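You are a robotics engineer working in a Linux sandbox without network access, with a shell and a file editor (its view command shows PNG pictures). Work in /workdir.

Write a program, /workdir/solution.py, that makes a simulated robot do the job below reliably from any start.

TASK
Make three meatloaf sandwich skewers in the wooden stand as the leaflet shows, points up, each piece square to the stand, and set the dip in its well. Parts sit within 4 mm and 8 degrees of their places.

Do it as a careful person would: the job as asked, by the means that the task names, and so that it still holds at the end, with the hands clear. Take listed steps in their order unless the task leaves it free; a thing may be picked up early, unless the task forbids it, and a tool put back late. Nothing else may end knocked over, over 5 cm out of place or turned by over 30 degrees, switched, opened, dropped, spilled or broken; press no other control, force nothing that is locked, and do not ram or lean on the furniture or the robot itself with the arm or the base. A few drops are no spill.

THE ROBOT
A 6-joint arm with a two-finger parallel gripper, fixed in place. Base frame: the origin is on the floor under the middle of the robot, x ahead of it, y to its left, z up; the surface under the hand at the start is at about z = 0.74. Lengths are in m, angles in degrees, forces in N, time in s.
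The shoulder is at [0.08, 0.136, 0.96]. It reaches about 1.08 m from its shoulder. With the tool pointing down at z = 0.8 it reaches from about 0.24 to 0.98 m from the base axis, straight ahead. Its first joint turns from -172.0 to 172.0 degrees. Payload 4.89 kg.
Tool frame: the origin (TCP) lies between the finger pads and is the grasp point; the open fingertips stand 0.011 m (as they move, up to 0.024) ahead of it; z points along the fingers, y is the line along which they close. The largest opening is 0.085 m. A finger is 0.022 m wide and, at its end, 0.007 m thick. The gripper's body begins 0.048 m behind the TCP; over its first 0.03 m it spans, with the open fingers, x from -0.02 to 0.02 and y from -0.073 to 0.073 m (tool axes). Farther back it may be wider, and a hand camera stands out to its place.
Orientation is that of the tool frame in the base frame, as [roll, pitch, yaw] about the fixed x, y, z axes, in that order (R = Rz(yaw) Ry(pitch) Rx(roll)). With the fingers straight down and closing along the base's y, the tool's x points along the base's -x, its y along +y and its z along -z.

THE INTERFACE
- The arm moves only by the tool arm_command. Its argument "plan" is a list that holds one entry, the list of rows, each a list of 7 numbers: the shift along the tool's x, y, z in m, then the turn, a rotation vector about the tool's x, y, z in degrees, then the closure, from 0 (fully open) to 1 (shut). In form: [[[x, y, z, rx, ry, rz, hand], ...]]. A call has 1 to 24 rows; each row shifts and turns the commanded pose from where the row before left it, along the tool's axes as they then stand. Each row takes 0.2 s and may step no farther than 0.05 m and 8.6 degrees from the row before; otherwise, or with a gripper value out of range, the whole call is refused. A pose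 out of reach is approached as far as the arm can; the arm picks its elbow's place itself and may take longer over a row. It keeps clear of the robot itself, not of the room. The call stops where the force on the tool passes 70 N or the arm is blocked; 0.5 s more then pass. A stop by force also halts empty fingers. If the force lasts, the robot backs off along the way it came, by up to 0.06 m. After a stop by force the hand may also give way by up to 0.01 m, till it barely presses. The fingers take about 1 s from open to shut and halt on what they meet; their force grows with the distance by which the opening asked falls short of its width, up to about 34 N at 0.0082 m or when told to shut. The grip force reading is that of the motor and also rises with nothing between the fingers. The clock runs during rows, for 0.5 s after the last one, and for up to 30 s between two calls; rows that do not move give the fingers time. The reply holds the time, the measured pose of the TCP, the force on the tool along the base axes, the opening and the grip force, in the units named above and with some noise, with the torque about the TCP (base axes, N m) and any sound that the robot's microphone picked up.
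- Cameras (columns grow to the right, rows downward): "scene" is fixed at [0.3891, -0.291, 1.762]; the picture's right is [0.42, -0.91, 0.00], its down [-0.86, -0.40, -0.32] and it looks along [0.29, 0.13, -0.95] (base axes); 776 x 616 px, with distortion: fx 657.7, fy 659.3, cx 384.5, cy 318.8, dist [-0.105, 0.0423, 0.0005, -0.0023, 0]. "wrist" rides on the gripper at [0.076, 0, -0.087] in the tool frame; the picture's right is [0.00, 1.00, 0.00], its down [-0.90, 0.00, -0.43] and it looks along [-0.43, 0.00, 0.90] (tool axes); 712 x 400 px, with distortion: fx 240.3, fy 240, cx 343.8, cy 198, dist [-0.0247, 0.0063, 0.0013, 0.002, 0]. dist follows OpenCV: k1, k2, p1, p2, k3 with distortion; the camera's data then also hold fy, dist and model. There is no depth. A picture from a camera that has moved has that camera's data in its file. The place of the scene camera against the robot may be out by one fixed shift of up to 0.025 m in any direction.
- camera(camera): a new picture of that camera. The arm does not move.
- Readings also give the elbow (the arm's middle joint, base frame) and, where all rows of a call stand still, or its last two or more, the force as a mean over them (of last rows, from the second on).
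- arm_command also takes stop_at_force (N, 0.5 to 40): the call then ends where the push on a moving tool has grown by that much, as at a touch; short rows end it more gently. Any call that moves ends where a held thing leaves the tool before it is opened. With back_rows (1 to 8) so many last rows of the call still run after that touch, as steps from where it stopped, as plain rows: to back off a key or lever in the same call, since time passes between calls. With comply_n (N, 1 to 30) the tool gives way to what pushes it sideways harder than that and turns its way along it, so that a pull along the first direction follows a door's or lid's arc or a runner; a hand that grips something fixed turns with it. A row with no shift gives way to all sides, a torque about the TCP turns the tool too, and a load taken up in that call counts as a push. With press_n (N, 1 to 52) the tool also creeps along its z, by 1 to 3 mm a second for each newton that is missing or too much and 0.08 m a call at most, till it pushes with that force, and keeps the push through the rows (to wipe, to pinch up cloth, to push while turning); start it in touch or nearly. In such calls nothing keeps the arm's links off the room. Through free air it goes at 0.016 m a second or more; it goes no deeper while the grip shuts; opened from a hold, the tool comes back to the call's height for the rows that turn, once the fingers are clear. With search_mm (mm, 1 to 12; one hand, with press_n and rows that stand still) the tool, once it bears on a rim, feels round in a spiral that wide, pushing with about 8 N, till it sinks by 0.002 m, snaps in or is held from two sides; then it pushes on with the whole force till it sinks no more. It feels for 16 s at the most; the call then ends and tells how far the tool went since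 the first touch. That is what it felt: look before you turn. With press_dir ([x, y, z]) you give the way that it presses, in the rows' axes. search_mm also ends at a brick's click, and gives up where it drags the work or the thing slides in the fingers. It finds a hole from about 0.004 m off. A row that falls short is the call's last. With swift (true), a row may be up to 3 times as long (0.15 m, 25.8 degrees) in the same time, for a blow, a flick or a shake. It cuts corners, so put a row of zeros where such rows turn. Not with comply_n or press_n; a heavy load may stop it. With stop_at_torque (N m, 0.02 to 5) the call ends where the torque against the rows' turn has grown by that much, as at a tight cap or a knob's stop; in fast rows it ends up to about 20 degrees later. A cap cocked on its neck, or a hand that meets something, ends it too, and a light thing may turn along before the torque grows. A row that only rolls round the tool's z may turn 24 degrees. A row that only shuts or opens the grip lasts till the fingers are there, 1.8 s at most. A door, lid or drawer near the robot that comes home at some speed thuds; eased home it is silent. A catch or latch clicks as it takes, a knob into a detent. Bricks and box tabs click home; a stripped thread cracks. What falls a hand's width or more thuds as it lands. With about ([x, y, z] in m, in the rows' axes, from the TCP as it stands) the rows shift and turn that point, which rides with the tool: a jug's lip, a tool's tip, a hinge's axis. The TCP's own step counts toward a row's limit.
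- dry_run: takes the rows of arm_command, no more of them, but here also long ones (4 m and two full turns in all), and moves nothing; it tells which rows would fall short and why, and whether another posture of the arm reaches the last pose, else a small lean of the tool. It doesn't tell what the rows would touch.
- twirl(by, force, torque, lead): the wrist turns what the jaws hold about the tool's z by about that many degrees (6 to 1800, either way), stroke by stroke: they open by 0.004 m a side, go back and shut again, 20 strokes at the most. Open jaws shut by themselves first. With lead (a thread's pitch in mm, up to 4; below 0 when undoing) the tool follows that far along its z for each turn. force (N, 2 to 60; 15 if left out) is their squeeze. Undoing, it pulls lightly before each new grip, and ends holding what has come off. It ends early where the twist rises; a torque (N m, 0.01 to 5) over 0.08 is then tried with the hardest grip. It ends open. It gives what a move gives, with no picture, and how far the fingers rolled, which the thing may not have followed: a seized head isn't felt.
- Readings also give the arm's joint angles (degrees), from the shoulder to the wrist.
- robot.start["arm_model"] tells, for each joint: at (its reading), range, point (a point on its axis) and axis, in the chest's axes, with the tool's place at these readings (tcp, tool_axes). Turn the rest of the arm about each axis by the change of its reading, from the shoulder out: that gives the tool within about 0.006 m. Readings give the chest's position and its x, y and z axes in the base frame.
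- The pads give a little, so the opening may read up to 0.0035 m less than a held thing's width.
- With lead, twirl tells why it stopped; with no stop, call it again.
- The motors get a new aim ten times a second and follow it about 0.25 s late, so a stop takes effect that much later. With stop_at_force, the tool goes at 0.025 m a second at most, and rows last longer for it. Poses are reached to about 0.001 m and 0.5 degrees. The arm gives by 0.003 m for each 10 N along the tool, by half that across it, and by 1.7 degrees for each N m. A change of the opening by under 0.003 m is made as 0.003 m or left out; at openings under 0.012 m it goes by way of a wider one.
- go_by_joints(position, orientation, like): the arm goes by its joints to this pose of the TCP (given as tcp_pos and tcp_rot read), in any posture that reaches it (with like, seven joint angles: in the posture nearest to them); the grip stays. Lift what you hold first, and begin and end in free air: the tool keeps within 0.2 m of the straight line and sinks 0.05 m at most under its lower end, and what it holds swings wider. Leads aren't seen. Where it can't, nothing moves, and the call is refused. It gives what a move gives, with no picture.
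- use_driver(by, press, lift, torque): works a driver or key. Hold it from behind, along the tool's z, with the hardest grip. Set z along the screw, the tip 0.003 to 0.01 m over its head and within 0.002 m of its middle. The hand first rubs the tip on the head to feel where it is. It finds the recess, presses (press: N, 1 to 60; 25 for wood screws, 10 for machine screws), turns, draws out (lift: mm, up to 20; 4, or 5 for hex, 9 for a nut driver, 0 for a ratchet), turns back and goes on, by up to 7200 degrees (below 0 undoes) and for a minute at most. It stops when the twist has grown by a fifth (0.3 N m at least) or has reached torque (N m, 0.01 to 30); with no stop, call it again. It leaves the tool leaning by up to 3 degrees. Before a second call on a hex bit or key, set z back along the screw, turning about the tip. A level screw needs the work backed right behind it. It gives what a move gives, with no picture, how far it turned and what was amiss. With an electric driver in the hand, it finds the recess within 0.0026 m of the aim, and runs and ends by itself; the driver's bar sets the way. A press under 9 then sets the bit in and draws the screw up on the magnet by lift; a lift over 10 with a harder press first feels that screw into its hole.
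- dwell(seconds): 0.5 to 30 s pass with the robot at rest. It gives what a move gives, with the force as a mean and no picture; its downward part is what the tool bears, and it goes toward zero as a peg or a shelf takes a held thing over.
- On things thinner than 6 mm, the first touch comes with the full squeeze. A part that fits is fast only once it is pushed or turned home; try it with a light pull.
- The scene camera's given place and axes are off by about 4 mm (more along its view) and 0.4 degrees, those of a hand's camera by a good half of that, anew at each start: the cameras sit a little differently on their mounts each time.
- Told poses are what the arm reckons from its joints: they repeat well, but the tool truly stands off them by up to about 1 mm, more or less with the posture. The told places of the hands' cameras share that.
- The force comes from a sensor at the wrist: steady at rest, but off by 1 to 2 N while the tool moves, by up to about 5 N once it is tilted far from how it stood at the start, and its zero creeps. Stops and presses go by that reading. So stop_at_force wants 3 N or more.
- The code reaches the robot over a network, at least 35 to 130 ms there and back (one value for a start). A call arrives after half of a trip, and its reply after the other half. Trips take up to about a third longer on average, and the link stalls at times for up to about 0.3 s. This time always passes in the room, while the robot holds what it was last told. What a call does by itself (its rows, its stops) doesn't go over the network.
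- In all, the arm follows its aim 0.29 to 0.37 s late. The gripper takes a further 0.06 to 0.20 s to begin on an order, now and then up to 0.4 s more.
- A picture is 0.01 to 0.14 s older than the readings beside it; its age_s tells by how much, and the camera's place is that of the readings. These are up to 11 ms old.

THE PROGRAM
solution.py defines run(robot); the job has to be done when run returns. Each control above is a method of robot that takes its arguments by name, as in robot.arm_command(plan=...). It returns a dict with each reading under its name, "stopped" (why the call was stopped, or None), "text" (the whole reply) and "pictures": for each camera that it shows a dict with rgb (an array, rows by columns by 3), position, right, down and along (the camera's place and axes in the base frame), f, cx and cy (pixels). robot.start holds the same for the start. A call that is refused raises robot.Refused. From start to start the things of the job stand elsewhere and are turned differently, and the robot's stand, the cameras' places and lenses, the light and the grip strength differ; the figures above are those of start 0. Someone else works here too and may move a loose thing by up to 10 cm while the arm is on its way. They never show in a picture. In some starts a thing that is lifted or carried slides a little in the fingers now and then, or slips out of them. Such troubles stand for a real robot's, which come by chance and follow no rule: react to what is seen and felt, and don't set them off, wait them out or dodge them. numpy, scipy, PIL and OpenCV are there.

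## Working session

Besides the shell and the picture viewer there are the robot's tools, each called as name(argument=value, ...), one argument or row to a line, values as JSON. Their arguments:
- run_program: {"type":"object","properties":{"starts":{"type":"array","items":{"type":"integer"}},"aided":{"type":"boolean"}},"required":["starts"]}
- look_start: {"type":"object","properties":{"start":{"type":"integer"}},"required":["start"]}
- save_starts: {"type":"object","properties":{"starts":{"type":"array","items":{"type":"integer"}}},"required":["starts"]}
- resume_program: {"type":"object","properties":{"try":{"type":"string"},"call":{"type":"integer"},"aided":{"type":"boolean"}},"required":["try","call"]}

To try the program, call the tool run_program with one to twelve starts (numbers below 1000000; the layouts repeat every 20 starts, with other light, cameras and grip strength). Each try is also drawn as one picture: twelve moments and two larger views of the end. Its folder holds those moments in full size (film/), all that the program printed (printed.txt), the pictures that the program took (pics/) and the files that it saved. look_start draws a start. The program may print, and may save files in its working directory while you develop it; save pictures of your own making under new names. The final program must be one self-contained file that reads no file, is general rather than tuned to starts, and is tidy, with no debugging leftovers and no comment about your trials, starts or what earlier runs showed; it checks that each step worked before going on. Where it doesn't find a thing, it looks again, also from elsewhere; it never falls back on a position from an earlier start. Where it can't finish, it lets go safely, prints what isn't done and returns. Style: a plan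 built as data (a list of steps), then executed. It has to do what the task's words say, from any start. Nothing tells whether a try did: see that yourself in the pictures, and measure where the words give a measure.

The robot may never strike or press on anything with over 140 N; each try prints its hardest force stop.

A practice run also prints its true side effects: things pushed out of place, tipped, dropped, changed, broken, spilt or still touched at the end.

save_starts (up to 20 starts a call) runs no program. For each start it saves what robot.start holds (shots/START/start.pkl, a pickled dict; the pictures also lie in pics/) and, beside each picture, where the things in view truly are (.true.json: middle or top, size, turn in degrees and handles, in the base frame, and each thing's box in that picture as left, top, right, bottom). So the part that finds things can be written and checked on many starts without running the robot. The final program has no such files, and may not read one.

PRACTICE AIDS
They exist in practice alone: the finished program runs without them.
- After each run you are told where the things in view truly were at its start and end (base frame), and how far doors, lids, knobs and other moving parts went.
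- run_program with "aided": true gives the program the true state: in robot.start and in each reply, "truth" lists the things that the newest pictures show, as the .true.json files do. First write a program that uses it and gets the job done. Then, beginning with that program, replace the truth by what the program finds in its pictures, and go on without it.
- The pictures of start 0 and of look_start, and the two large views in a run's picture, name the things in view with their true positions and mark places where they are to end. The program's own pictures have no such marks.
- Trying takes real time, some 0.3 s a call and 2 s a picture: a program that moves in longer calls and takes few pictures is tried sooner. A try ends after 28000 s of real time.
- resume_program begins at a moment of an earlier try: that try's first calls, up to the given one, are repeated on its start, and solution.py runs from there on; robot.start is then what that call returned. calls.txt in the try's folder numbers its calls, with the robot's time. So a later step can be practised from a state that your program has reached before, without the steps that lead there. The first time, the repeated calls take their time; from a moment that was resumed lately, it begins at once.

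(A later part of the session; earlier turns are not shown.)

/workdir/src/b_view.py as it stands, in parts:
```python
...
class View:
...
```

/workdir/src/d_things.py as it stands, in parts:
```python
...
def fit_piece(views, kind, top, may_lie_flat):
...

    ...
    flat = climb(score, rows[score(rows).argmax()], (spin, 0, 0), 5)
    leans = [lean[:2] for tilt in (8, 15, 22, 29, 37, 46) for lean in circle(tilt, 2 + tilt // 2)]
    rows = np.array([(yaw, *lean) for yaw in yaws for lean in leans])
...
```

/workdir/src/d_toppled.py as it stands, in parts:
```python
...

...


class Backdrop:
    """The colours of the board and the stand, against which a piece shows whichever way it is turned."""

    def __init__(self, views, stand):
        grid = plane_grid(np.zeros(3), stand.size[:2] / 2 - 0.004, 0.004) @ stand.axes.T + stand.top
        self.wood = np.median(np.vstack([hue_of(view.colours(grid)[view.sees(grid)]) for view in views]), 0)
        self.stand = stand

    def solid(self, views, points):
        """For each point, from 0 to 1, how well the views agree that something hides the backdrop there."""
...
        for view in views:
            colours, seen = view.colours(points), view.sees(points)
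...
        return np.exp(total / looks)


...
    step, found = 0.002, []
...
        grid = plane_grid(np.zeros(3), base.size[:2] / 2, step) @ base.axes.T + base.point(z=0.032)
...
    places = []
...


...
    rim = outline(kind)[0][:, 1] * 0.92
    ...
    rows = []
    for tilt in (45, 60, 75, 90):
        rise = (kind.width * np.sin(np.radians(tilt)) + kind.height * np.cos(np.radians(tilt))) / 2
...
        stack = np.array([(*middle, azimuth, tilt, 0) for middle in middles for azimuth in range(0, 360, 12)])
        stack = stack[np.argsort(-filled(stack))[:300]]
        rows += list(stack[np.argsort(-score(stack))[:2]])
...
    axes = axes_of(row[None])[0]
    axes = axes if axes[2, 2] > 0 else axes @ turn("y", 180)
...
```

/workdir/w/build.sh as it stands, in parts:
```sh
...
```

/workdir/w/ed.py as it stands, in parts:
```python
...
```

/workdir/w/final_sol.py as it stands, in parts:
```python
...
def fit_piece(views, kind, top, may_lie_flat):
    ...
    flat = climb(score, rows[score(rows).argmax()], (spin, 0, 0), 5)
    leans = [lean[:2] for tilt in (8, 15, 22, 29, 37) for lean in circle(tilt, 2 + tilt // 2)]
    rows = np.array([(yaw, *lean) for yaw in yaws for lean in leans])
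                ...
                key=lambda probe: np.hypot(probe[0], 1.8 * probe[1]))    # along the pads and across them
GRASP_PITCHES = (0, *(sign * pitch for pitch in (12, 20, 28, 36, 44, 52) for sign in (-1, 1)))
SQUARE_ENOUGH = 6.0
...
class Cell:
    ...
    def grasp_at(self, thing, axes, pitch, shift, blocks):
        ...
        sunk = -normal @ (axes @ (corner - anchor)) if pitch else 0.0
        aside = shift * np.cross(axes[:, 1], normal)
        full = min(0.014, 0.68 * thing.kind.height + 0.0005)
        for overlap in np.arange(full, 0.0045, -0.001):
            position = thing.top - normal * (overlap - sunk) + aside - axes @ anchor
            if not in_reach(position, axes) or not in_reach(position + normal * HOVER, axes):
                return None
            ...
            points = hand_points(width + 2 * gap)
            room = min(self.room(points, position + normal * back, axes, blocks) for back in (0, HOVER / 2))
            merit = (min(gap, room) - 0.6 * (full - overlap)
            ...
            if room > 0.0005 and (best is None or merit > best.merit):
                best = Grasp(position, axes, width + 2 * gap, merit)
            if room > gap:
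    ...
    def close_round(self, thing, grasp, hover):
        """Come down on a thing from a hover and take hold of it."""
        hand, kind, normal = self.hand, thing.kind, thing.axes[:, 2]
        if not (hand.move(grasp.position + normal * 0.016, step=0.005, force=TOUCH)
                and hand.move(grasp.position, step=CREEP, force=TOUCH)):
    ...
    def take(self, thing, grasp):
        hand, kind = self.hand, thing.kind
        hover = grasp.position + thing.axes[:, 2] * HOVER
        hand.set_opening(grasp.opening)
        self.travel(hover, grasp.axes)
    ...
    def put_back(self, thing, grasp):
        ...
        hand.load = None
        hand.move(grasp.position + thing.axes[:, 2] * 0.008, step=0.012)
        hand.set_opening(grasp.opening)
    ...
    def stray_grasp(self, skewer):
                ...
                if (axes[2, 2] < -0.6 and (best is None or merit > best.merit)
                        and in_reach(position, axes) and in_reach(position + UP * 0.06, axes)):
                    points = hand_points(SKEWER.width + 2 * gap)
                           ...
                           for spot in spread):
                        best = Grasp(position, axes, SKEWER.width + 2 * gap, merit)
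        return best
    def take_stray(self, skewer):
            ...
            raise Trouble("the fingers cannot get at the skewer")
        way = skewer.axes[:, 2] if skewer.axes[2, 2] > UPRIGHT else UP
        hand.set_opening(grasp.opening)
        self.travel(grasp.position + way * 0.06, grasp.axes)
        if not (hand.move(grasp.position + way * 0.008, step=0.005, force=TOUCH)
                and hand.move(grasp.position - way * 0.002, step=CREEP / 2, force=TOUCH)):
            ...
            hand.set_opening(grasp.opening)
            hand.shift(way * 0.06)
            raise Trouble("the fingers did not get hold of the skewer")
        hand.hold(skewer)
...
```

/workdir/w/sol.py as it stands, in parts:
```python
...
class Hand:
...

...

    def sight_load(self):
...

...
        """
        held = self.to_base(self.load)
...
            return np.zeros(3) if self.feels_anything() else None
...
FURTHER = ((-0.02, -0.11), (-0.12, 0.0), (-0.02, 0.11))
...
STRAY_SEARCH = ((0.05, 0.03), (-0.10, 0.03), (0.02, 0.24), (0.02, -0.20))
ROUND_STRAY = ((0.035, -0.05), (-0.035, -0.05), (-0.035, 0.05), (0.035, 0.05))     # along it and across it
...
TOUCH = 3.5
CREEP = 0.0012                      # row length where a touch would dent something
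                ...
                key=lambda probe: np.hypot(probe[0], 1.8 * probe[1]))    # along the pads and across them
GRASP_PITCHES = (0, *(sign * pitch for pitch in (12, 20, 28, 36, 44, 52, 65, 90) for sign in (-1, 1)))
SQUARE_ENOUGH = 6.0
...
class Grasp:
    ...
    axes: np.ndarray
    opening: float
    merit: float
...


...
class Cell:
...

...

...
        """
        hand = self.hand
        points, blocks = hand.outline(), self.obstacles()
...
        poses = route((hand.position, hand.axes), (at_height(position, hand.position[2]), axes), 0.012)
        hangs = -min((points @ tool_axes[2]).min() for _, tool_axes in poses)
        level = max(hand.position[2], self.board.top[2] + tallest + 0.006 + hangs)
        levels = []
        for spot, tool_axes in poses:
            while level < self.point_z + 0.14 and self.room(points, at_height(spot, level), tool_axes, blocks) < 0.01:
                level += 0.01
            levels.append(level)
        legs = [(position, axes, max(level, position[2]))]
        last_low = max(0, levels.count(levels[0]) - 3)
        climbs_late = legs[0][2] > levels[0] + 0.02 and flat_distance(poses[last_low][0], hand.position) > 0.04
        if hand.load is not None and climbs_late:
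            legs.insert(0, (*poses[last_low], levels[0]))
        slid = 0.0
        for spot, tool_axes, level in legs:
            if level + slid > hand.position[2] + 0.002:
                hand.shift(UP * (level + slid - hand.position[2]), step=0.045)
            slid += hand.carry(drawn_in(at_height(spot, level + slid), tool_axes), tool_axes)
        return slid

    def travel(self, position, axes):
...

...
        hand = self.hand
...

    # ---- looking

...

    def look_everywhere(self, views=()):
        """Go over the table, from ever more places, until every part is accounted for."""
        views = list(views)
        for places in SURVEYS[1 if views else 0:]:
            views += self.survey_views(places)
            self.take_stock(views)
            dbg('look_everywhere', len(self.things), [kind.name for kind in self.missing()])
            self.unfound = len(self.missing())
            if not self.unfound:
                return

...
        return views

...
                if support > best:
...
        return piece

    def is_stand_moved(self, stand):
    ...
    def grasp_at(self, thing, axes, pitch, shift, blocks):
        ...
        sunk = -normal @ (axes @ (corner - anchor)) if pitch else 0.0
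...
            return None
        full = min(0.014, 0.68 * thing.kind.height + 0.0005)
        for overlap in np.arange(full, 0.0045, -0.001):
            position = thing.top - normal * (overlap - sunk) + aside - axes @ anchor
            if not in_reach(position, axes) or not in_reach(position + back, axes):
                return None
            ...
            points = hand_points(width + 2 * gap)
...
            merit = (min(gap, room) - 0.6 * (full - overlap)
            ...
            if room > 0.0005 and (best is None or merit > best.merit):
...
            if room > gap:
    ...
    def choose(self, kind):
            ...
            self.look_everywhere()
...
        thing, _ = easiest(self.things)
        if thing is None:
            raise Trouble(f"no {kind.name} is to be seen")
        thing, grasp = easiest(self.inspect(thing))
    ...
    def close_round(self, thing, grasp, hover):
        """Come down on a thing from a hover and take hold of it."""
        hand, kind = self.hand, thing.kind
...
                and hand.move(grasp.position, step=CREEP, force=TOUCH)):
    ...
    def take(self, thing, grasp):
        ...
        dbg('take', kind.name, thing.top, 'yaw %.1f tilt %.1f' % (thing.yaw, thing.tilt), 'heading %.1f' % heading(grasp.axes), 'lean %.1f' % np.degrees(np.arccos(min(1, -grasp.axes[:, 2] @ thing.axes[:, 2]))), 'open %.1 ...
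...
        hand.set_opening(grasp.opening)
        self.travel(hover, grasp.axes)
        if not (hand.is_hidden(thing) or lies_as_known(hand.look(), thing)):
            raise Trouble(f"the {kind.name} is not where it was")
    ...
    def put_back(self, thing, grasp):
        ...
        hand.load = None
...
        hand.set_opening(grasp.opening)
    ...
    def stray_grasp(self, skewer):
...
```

```bash
cd /workdir && python3 - <<'EOF'
import sys; sys.path.insert(0,'w')
from ed import *
U='src/d_toppled.py'
between(U,"class Backdrop:","def fit_upended",'''class Backdrop:
    """The colours of the board and the stand, against which a piece shows whichever way it is turned."""

    def __init__(self, views, stand):
        grid = plane_grid(np.zeros(3), stand.size[:2] / 2 - 0.004, 0.004) @ stand.axes.T + stand.top
        self.wood = np.median(np.vstack([hue_of(view.colours(grid)[view.sees(grid)]) for view in views]), 0)
        self.stand = stand

    def solid(self, views, points):
        """For each point, from 0 to 1, how well the views agree that something hides the backdrop there."""
        total, looks = np.log(0.5), 1.0
        for view in views:
            colours, seen = view.colours(points), view.sees(points)
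            gaps = [self.stand.beside(view.slide(points, self.stand.point(z=z))) for z in (0.0, -STAND_SIZE[2])]
            is_wood = np.clip((0.18 - np.linalg.norm(hue_of(colours) - self.wood, axis=-1)) / 0.1, 0, 1)
            bare = np.maximum(blueness(colours), is_wood * (np.minimum(*gaps) < 0.004))
            total, looks = total + seen * np.log(1 - 0.9 * bare), looks + seen
        return np.exp(total / looks)


def upright_places(views, backdrop, bases):
    """Places where something unknown stands up from one of the level bases, the likeliest first."""
    step, found = 0.002, []
    for base in bases:
        grid = plane_grid(np.zeros(3), base.size[:2] / 2, step) @ base.axes.T + base.point(z=0.032)
        solid = ndimage.gaussian_filter(backdrop.solid(views, grid), 0.002 / step)
        found += [(solid[index], grid[index]) for index in peaks(solid, 0.6, 25)]
    places = []
    for _, place in sorted(found, key=lambda place: -place[0]):
        if all(flat_distance(place, other) > 0.03 for other in places):
            places.append(place)
            dbg('upright', round(_, 2), backdrop.stand.local(place) * 1000)
    return places


''')
sub(U,'''def fit_upended(views, backdrop, kind, place):
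    """The pose of a piece that stands on its edge or leans steeply at a place, and the support that it has."""''','''def fit_upended(views, backdrop, kind, place, bases):
    """The pose of a piece that stands on its edge or leans steeply near a place, and the support that it has."""''')
sub(U,'''    for tilt in (45, 60, 75, 90):
        rise = (kind.width * np.sin(np.radians(tilt)) + kind.height * np.cos(np.radians(tilt))) / 2
        middles = plane_grid(place + UP * rise, (0.021, 0.021), 0.003).reshape(-1, 3)
        stack = np.array([(*middle, azimuth, tilt, 0) for middle in middles for azimuth in range(0, 360, 12)])
        stack = stack[np.argsort(-filled(stack))[:300]]
        rows += list(stack[np.argsort(-score(stack))[:2]])
    steps = 0.001, 0.001, 0.001, 3, 3, 0
    row, _ = max((climb(score, row, steps, 10) for row in rows), key=lambda fit: fit[1])
    row, support = climb(score, row, np.array([*steps[:5], 0 if kind.is_round else 6]) / 2, 10)
''','''    for tilt in (45, 60, 75, 90):
        rise = (kind.width * np.sin(np.radians(tilt)) + kind.height * np.cos(np.radians(tilt))) / 2
        middles = np.vstack([plane_grid(at_height(place, base.top[2] + rise), (0.021, 0.021), 0.003).reshape(-1, 3)
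                             for base in bases if base.beside(place) < 0.015])
        middles = middles[np.min([base.distance(middles) for base in bases], axis=0) > 0.002]
        stack = np.array([(*middle, azimuth, tilt, 0) for middle in middles for azimuth in range(0, 360, 12)])
        stack = stack[np.argsort(-filled(stack))[:300]]
        rows += list(stack[np.argsort(-score(stack))[:2]])
    row, _ = max((climb(score, row, (0.001, 0.001, 0.001, 3, 3, 0), 10) for row in rows), key=lambda fit: fit[1])
    row, support = climb(score, row, (0.0005, 0.0005, 0.0005, 1.5, 1.5, 0 if kind.is_round else 3), 10)
''')
sub(U,'''STEEP = 42.0                        # tilt from which on a piece is found by its outline and not by its hole


''','''STEEP = 42.0                        # tilt from which on a piece cannot be lifted along its own axis


''')
sub(D,"for tilt in (8, 15, 22, 29, 37) for","for tilt in (8, 15, 22, 29, 37, 46) for")

# hand: what the camera cannot see
sub(E,'''    def is_hidden(self, point):
        """Whether something that is known stands between the camera and a point."""
        sight = np.linspace(point, self.position + self.axes @ CAMERA, 40)
        return any(block.top[2] > point[2] + 0.003 and block.distance(sight).min() < 0.004 for block in self.obstacles())
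''','''    def is_hidden(self, thing):
        """Whether the top of a thing is turned away from the camera or has something known in front of it."""
        sight = np.linspace(thing.top, self.position + self.axes @ CAMERA, 40)
        higher = [block for block in self.obstacles() if block.top[2] > thing.top[2] + 0.003]
        return (unit(sight[-1] - sight[0]) @ thing.axes[:, 2] < 0.35
                or any(block.distance(sight[1:]).min() < 0.004 for block in higher))
''')
sub(E,"One that is hidden, or held edge-on to the camera, can only be felt.","One that is hidden can only be felt.")
sub(E,"        if unit(CAMERA - self.load.top) @ self.load.axes[:, 2] < 0.35 or self.is_hidden(held.top):","        if self.is_hidden(held):")
sub(F,"hand.is_hidden(thing.top)","hand.is_hidden(thing)")

# grasps
sub(F,"for pitch in (12, 20, 28, 36, 44, 52) for","for pitch in (12, 20, 28, 36, 44, 52, 65, 90) for")
sub(F,'''    opening: float
    merit: float
''','''    opening: float
    merit: float
    back: np.ndarray        # the way from there to where the fingers are well clear of the thing
''')
sub(F,'''        aside = shift * np.cross(axes[:, 1], normal)
        full = min(0.014, 0.68 * thing.kind.height + 0.0005)
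''','''        down_face = np.cross(axes[:, 1], normal)
        aside = (shift + np.copysign(0.007, down_face @ axes[:, 2]) * (abs(pitch) > 60)) * down_face
        back = normal * HOVER if thing.tilt < STEEP else -axes[:, 2] * 2 * HOVER
        if axes[2, 2] > (-0.7 if thing.tilt > STEEP or abs(pitch) > 60 else 0.0):
            return None
        full = min(0.014, 0.68 * thing.kind.height + 0.0005)
''')
sub(F,"not in_reach(position + normal * HOVER, axes):","not in_reach(position + back, axes):")
sub(F,"room = min(self.room(points, position + normal * back, axes, blocks) for back in (0, HOVER / 2))","room = min(self.room(points, position + share * back, axes, blocks) for share in (0, 0.5))")
sub(F,"best = Grasp(position, axes, width + 2 * gap, merit)","best = Grasp(position, axes, width + 2 * gap, merit, back)")
sub(F,"best = Grasp(position, axes, SKEWER.width + 2 * gap, merit)","best = Grasp(position, axes, SKEWER.width + 2 * gap, merit, back)")
sub(F,'''        blocks = [self.board, *(block for block in self.obstacles() if block is not skewer)]
''','''        blocks = [self.board, *(block for block in self.obstacles() if block is not skewer)]
        back = 0.06 * (skewer.axes[:, 2] if skewer.axes[2, 2] > UPRIGHT else UP)
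''')
sub(F,"in_reach(position, axes) and in_reach(position + UP * 0.06, axes)):","in_reach(position, axes) and in_reach(position + back, axes)):")
sub(F,'''        way = skewer.axes[:, 2] if skewer.axes[2, 2] > UPRIGHT else UP
        hand.set_opening(grasp.opening)
        self.travel(grasp.position + way * 0.06, grasp.axes)
''','''        way = unit(grasp.back)
        hand.set_opening(grasp.opening)
        self.travel(grasp.position + grasp.back, grasp.axes)
''')
sub(F,"            hand.shift(way * 0.06)\n","            hand.shift(grasp.back)\n")
sub(F,'''        hand, kind, normal = self.hand, thing.kind, thing.axes[:, 2]
        if not (hand.move(grasp.position + normal * 0.016, step=0.005, force=TOUCH)''','''        hand, kind = self.hand, thing.kind
        if not (hand.move(grasp.position + grasp.back / 2, step=0.005, force=TOUCH)''')
sub(F,"        hover = grasp.position + thing.axes[:, 2] * HOVER\n","        hover = grasp.position + grasp.back\n")
sub(F,"hand.move(grasp.position + thing.axes[:, 2] * 0.008, step=0.012)","hand.move(grasp.position + unit(grasp.back) * 0.008, step=0.012)")

# the search
sub(F,'''    def look_everywhere(self, views=()):
        """Go over the table, from ever more places, until every part is accounted for."""
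        views = list(views)
        for places in SURVEYS[1 if views else 0:]:
            views += self.survey_views(places)
            self.take_stock(views)
            dbg('look_everywhere', len(self.things), [kind.name for kind in self.missing()])
            self.unfound = len(self.missing())
            if not self.unfound:
                return
''','''    def look_everywhere(self, views=()):
        """Go over the table, from ever more places, until every part is accounted for."""
        views = list(views)
        for places in SURVEYS[1 if views else 0:]:
            views += self.survey_views(places)
            self.take_stock(views)
            dbg('look_everywhere', len(self.things), [kind.name for kind in self.missing()])
            self.unfound = len(self.missing())
            if not self.unfound:
                return

    def without_the_known(self, views):
        for view, block in product(views, self.obstacles()):
            if block is not self.stand and block is not self.rack:
                view.cover(block.surface())
        return views

    def search_upended(self, kind):
        """Look for a piece that shows no hole because it stands on its edge; None if there is none."""
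        bases = [self.board, self.stand, *(stack[-1] for stack in self.stacks if stack)]
        views = self.without_the_known(self.survey_views(SURVEYS[0]))
        backdrop = Backdrop(views, self.stand)
        best, piece = 0.36, None
        for place in upright_places(views, backdrop, bases)[:4]:
            if best < 0.44:
                views = self.without_the_known(self.views_of(place, ALL_ROUND))
                fit, support = fit_upended(views, backdrop, kind, place, bases)
                dbg('upended', self.stand.local(fit.middle) * 1000, round(fit.tilt), round(support, 2))
                if support > best:
                    best, piece = support, fit
        return piece
''')
sub(F,'''STRAY_SEARCH =''','''ALL_ROUND = ((-0.02, -0.11), (0.07, -0.03), (-0.01, 0.0), (-0.11, 0.03), (-0.02, 0.11))
STRAY_SEARCH =''')
sub(F,'''        thing, _ = easiest(self.things)
        if thing is None:
''','''        upended = self.search_upended(kind) if kind in FOODS and kind in self.missing() else None
        if upended is not None:
            self.things.append(upended)
            grasp = self.best_grasp(upended)
            if grasp is not None:
                return upended, grasp
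        thing, _ = easiest(self.things)
        if thing is None:
''')

# the route
between(F,"    def travel(self, position, axes):","    # ---- looking",'''    def cross(self, position, axes):
        """Go to a pose, or to over it, clear of everything and low for as long as possible, so that nothing has far to fall.

        Gives how far the load has slid on the way.
        """
        hand = self.hand
        points, blocks = hand.outline(), self.obstacles()
        tallest = max([0.006, *(thing.kind.height for thing in self.things), *(kind.width for kind in self.missing())])
        poses = route((hand.position, hand.axes), (at_height(position, hand.position[2]), axes), 0.012)
        hangs = -min((points @ tool_axes[2]).min() for _, tool_axes in poses)
        level = max(hand.position[2], self.board.top[2] + tallest + 0.006 + hangs)
        levels = []
        for spot, tool_axes in poses:
            while level < self.point_z + 0.14 and self.room(points, at_height(spot, level), tool_axes, blocks) < 0.01:
                level += 0.01
            levels.append(level)
        legs = [(position, axes, max(level, position[2]))]
        last_low = max(0, levels.count(levels[0]) - 3)
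        climbs_late = legs[0][2] > levels[0] + 0.02 and flat_distance(poses[last_low][0], hand.position) > 0.04
        if hand.load is not None and climbs_late:
            legs.insert(0, (*poses[last_low], levels[0]))
        slid = 0.0
        for spot, tool_axes, level in legs:
            if level + slid > hand.position[2] + 0.002:
                hand.shift(UP * (level + slid - hand.position[2]), step=0.045)
            slid += hand.carry(drawn_in(at_height(spot, level + slid), tool_axes), tool_axes)
        return slid

    def travel(self, position, axes):
        position = position + UP * self.cross(position, axes)
        if np.linalg.norm(position - self.hand.position) > 0.001:
            self.hand.carry(position, axes)

    def come_alongside(self, point, axes):
        """Bring the load beside a point of the stand, without carrying it over the work that is done."""
        hand = self.hand
        x, y, _ = self.stand.local(hand.to_base(hand.load).top)
        lane, goal = np.copysign(LANE, x), self.stand.local(point)[1]
        corner = np.clip(y, -STAND_SIZE[1] / 2 - 0.03, STAND_SIZE[1] / 2 + 0.03)
        for along in (corner, goal) if abs(x) < LANE - 0.01 and abs(corner - goal) > 0.04 else (goal,):
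            position, tool_axes = hand.pose_for(self.stand.point(lane, along), axes)
            self.cross(at_height(position, hand.position[2]), tool_axes)

''')
sub(F,'''TOUCH = 3.5''','''LANE = 0.095                        # from the middle of the stand, where things are carried along it
TOUCH = 3.5''')
sub(F,'''        point = self.shafts[place].at(self.point_z)
        self.travel(''','''        point = self.shafts[place].at(self.point_z)
        self.come_alongside(point, axes)
        self.travel(''')
EOF
sh w/build.sh; python3 - <<'EOF'
s=open('/workdir/w/t_steep.py').read()
s=s.replace("P=sol.upright_places(V,bk,bd,st)","tops={}\n    for b in B['stacked']: tops[int(np.argmin([sol.flat_distance(b.top,h) for h in sol.stand_holes(st)]))]=b\n    bases=[bd,st,*tops.values()]; P=sol.upright_places(V,bk,bases)")
s=s.replace("; bk=sol.Backdrop(V,st); ims=[]","; ims=[]").replace("kind,P[i])","kind,P[i],bases)").replace("np.array([.006,.006,.085])","np.array([.012,.012,.105])")
s=s.replace("for i in idx[:2]:","for i in idx[:1]+[j for j in range(len(P)) if j not in idx][:1]:")
open('/workdir/w/t_steep.py','w').write(s)
EOF
python3 w/t_steep.py
```

```text
028_start60 toast 90 [-62 148  -1] byhole [] places 24 [10] 0.2s
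      place [-59 130   8] err [ 0.01  0.38 -0.19] tilt 90 sup 0.51 8.2s
      place [ 140 -148    8] err [ 229.51 -277.18   -7.1 ] tilt 45 sup 0.40 9.0s
028_start60 toast 90 [56 59 -1] byhole [] places 24 [7, 9] 0.2s
      place [63 44  8] err [-0.27  0.69 -0.37] tilt 89 sup 0.58 9.6s
      place [141  90   8] err [99.42 50.28  4.58] tilt 55 sup 0.29 10.1s
028_start60 cheese 56 [  49 -109   -2] byhole [] places 27 [4] 0.3s
      place [ 42 -92   8] err [ 0.22  0.41 -0.89] tilt 58 sup 0.60 9.9s
      place [ 140 -144    8] err [ 93.51 -56.53  -0.06] tilt 86 sup 0.30 8.0s
028_start65 toast 134 [-25  71  22] byhole [('toast', 48, 0.66)] places 26 [1, 22] 0.3s
      place [-34  59   8] err [ 0.68  0.73 -0.08] tilt 47 sup 0.58 9.6s
      place [-40 123   8] err [-1.29 39.23 -1.86] tilt 40 sup 0.38 10.1s
028_start65 meatloaf 90 [ 99 108  -1] byhole [] places 28 [0] 0.3s
      place [110 106   8] err [0.4  0.82 0.25] tilt 89 sup 0.64 9.1s
      place [-40 125   8] err [-136.28   -2.27   34.68] tilt 88 sup 0.44 9.8s
028_start65 tomato 94 [ -7 113  67] byhole [] places 28 [23, 26] 0.3s
      place [-6 90 62] err [  3.07  -7.57 -16.37] tilt 45 sup 0.43 7.9s
      place [112 106   8] err [105.61  -6.43 -68.11] tilt 88 sup 0.51 6.7s
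028_start67 toast 90 [-7 61 24] byhole [] places 21 [8] 0.3s
      place [-12  66   8] err [-0.02  0.01 -1.21] tilt 88 sup 0.54 9.3s
      place [138  70   8] err [173.36   2.56 -23.56] tilt 35 sup 0.34 8.9s
028_start67 toast 90 [-21  35  24] byhole [] places 20 [] 0.3s
      place [138  82   8] err [184.73  35.31 -25.62] tilt 36 sup 0.35 9.6s
028_start67 meatloaf 46 [-73  56  -1] byhole [('meatloaf', 49, 0.67)] places 25 [3] 0.3s
      place [-60  66   8] err [-0.77  0.56 -1.95] tilt 48 sup 0.55 9.6s
      place [-54   2   8] err [ 14.73 -51.44  -1.77] tilt 38 sup 0.49 11.5s
```

```bash
cd /workdir && ls && wc -l src/*.py && cat src/d_toppled.py && cat w/t_steep.py
```

```text
pics
runs
shots
solution.py
src
start0
w
   168 src/a_head.py
   134 src/b_view.py
   237 src/c_stand.py
   287 src/d_things.py
    69 src/d_toppled.py
   140 src/d_tstray.py
   297 src/e_hand.py
   797 src/f_job.py
    55 src/g_plan.py
  2184 total
# --------------------------------------------------------------------------- a piece that has landed on its edge

STEEP = 42.0                        # tilt from which on a piece cannot be lifted along its own axis


class Backdrop:
    """The colours of the board and the stand, against which a piece shows whichever way it is turned."""

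    def __init__(self, views, stand):
        grid = plane_grid(np.zeros(3), stand.size[:2] / 2 - 0.004, 0.004) @ stand.axes.T + stand.top
        self.wood = np.median(np.vstack([hue_of(view.colours(grid)[view.sees(grid)]) for view in views]), 0)
        self.stand = stand

    def solid(self, views, points):
        """For each point, from 0 to 1, how well the views agree that something hides the backdrop there."""
        total, looks = np.log(0.5), 1.0
        for view in views:
            colours, seen = view.colours(points), view.sees(points)
            gaps = [self.stand.beside(view.slide(points, self.stand.point(z=z))) for z in (0.0, -STAND_SIZE[2])]
            is_wood = np.clip((0.18 - np.linalg.norm(hue_of(colours) - self.wood, axis=-1)) / 0.1, 0, 1)
            bare = np.maximum(blueness(colours), is_wood * (np.minimum(*gaps) < 0.004))
            total, looks = total + seen * np.log(1 - 0.9 * bare), looks + seen
        return np.exp(total / looks)


def upright_places(views, backdrop, bases):
    """Places where something unknown stands up from one of the level bases, the likeliest first."""
    step, found = 0.002, []
    for base in bases:
        grid = plane_grid(np.zeros(3), base.size[:2] / 2, step) @ base.axes.T + base.point(z=0.032)
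        solid = ndimage.gaussian_filter(backdrop.solid(views, grid), 0.002 / step)
        found += [(solid[index], grid[index]) for index in peaks(solid, 0.6, 25)]
    places = []
    for _, place in sorted(found, key=lambda place: -place[0]):
        if all(flat_distance(place, other) > 0.03 for other in places):
            places.append(place)
            dbg('upright', round(_, 2), backdrop.stand.local(place) * 1000)
    return places


def fit_upended(views, backdrop, kind, place, bases):
    """The pose of a piece that stands on its edge or leans steeply near a place, and the support that it has."""
    rim = outline(kind)[0][:, 1] * 0.92
    core = np.vstack([rim + UP * side * (kind.height / 2 - 0.002) for side in (-1, 1)])

    def axes_of(rows):
        return Rotation.from_euler("ZYZ", rows[:, 3:], degrees=True).as_matrix()

    def filled(rows):
        return backdrop.solid(views, rows[:, None, :3] + np.einsum("nij,kj->nki", axes_of(rows), core)).mean(1)

    def score(rows):
        axes = axes_of(rows)
        return edge_support(views, kind, rows[:, :3] + axes[:, :, 2] * kind.height / 2, axes) * filled(rows)

    rows = []
    for tilt in (45, 60, 75, 90):
        rise = (kind.width * np.sin(np.radians(tilt)) + kind.height * np.cos(np.radians(tilt))) / 2
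        middles = np.vstack([plane_grid(at_height(place, base.top[2] + rise), (0.021, 0.021), 0.003).reshape(-1, 3)
                             for base in bases if base.beside(place) < 0.015])
        middles = middles[np.min([base.distance(middles) for base in bases], axis=0) > 0.002]
        stack = np.array([(*middle, azimuth, tilt, 0) for middle in middles for azimuth in range(0, 360, 12)])
        stack = stack[np.argsort(-filled(stack))[:300]]
        rows += list(stack[np.argsort(-score(stack))[:2]])
    row, _ = max((climb(score, row, (0.001, 0.001, 0.001, 3, 3, 0), 10) for row in rows), key=lambda fit: fit[1])
    row, support = climb(score, row, (0.0005, 0.0005, 0.0005, 1.5, 1.5, 0 if kind.is_round else 3), 10)
    axes = axes_of(row[None])[0]
    axes = axes if axes[2, 2] > 0 else axes @ turn("y", 180)
    return Block.of(kind, row[:3] + axes[:, 2] * kind.height / 2, axes), support
from steep import *
import time,cv2
sol.dbg=lambda *a:None
def covered(views,d):
    B=d['B']; st=B['stand'][0]
    rods=[sol.Block(sol.at_height(h,st.top[2]+0.085),np.eye(3),np.array([.012,.012,.105]),True) for h in sol.stand_holes(st)]
    for v in views:
        for b in B['things']+B['stacked']+rods: v.cover(b.surface())
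    return views
rows=[]
for d in cases(*sys.argv[1:]):
    B=d['B']; st,bd=B['stand'][0],B['board'][0]; kind=KIND[d['kind']]
    near=lambda p:np.linalg.norm(p-d['c'])<0.02
    got=sol.find_foods(d['survey'],bd,st,d['cast'],near,[kind])
    t0=time.time(); V=covered(d['survey'],d); bk=sol.Backdrop(V,st); tops={}
    for b in B['stacked']: tops[int(np.argmin([sol.flat_distance(b.top,h) for h in sol.stand_holes(st)]))]=b
    bases=[bd,st,*tops.values()]; P=sol.upright_places(V,bk,bases)
    idx=[i for i,p in enumerate(P) if sol.flat_distance(p,d['c'])<0.03]
    print(d['run'],d['kind'],d['truth']['tilt'],np.round(st.local(d['c'])*1e3).astype(int),'byhole',[(g.kind.name,round(g.tilt),round(g.merit,2)) for g in got],'places',len(P),idx,'%.1fs'%(time.time()-t0))
    V=covered(d['close'],d); V=[V[i] for i in (0,2,4,5,7)]; ims=[]
    for i in idx[:1]+[j for j in range(len(P)) if j not in idx][:1]:
        t0=time.time(); b,s=sol.fit_upended(V,bk,kind,P[i],bases)
        print('      place',np.round(st.local(P[i])*1e3).astype(int),'err',(b.middle-d['c'])*1e3,'tilt %.0f sup %.2f %.1fs'%(b.tilt,s,time.time()-t0))
        if not ims:
          for v in d['close']:
            u,w=np.round(v.pixels(d['c'])).astype(int); im=v.rgb.astype(np.uint8).copy()
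            for q in v.pixels(b.surface(1)): cv2.circle(im,tuple(np.round(q).astype(int).tolist()),0,(0,255,0),-1)
            im=cv2.copyMakeBorder(im,50,50,50,50,0)[w:w+100,u:u+100]
            ims.append(im[:,:,::-1] if im.shape[:2]==(100,100) else np.zeros((100,100,3),np.uint8))
          rows.append(np.hstack(ims))
cv2.imwrite('w/a.png',np.vstack(rows))
```

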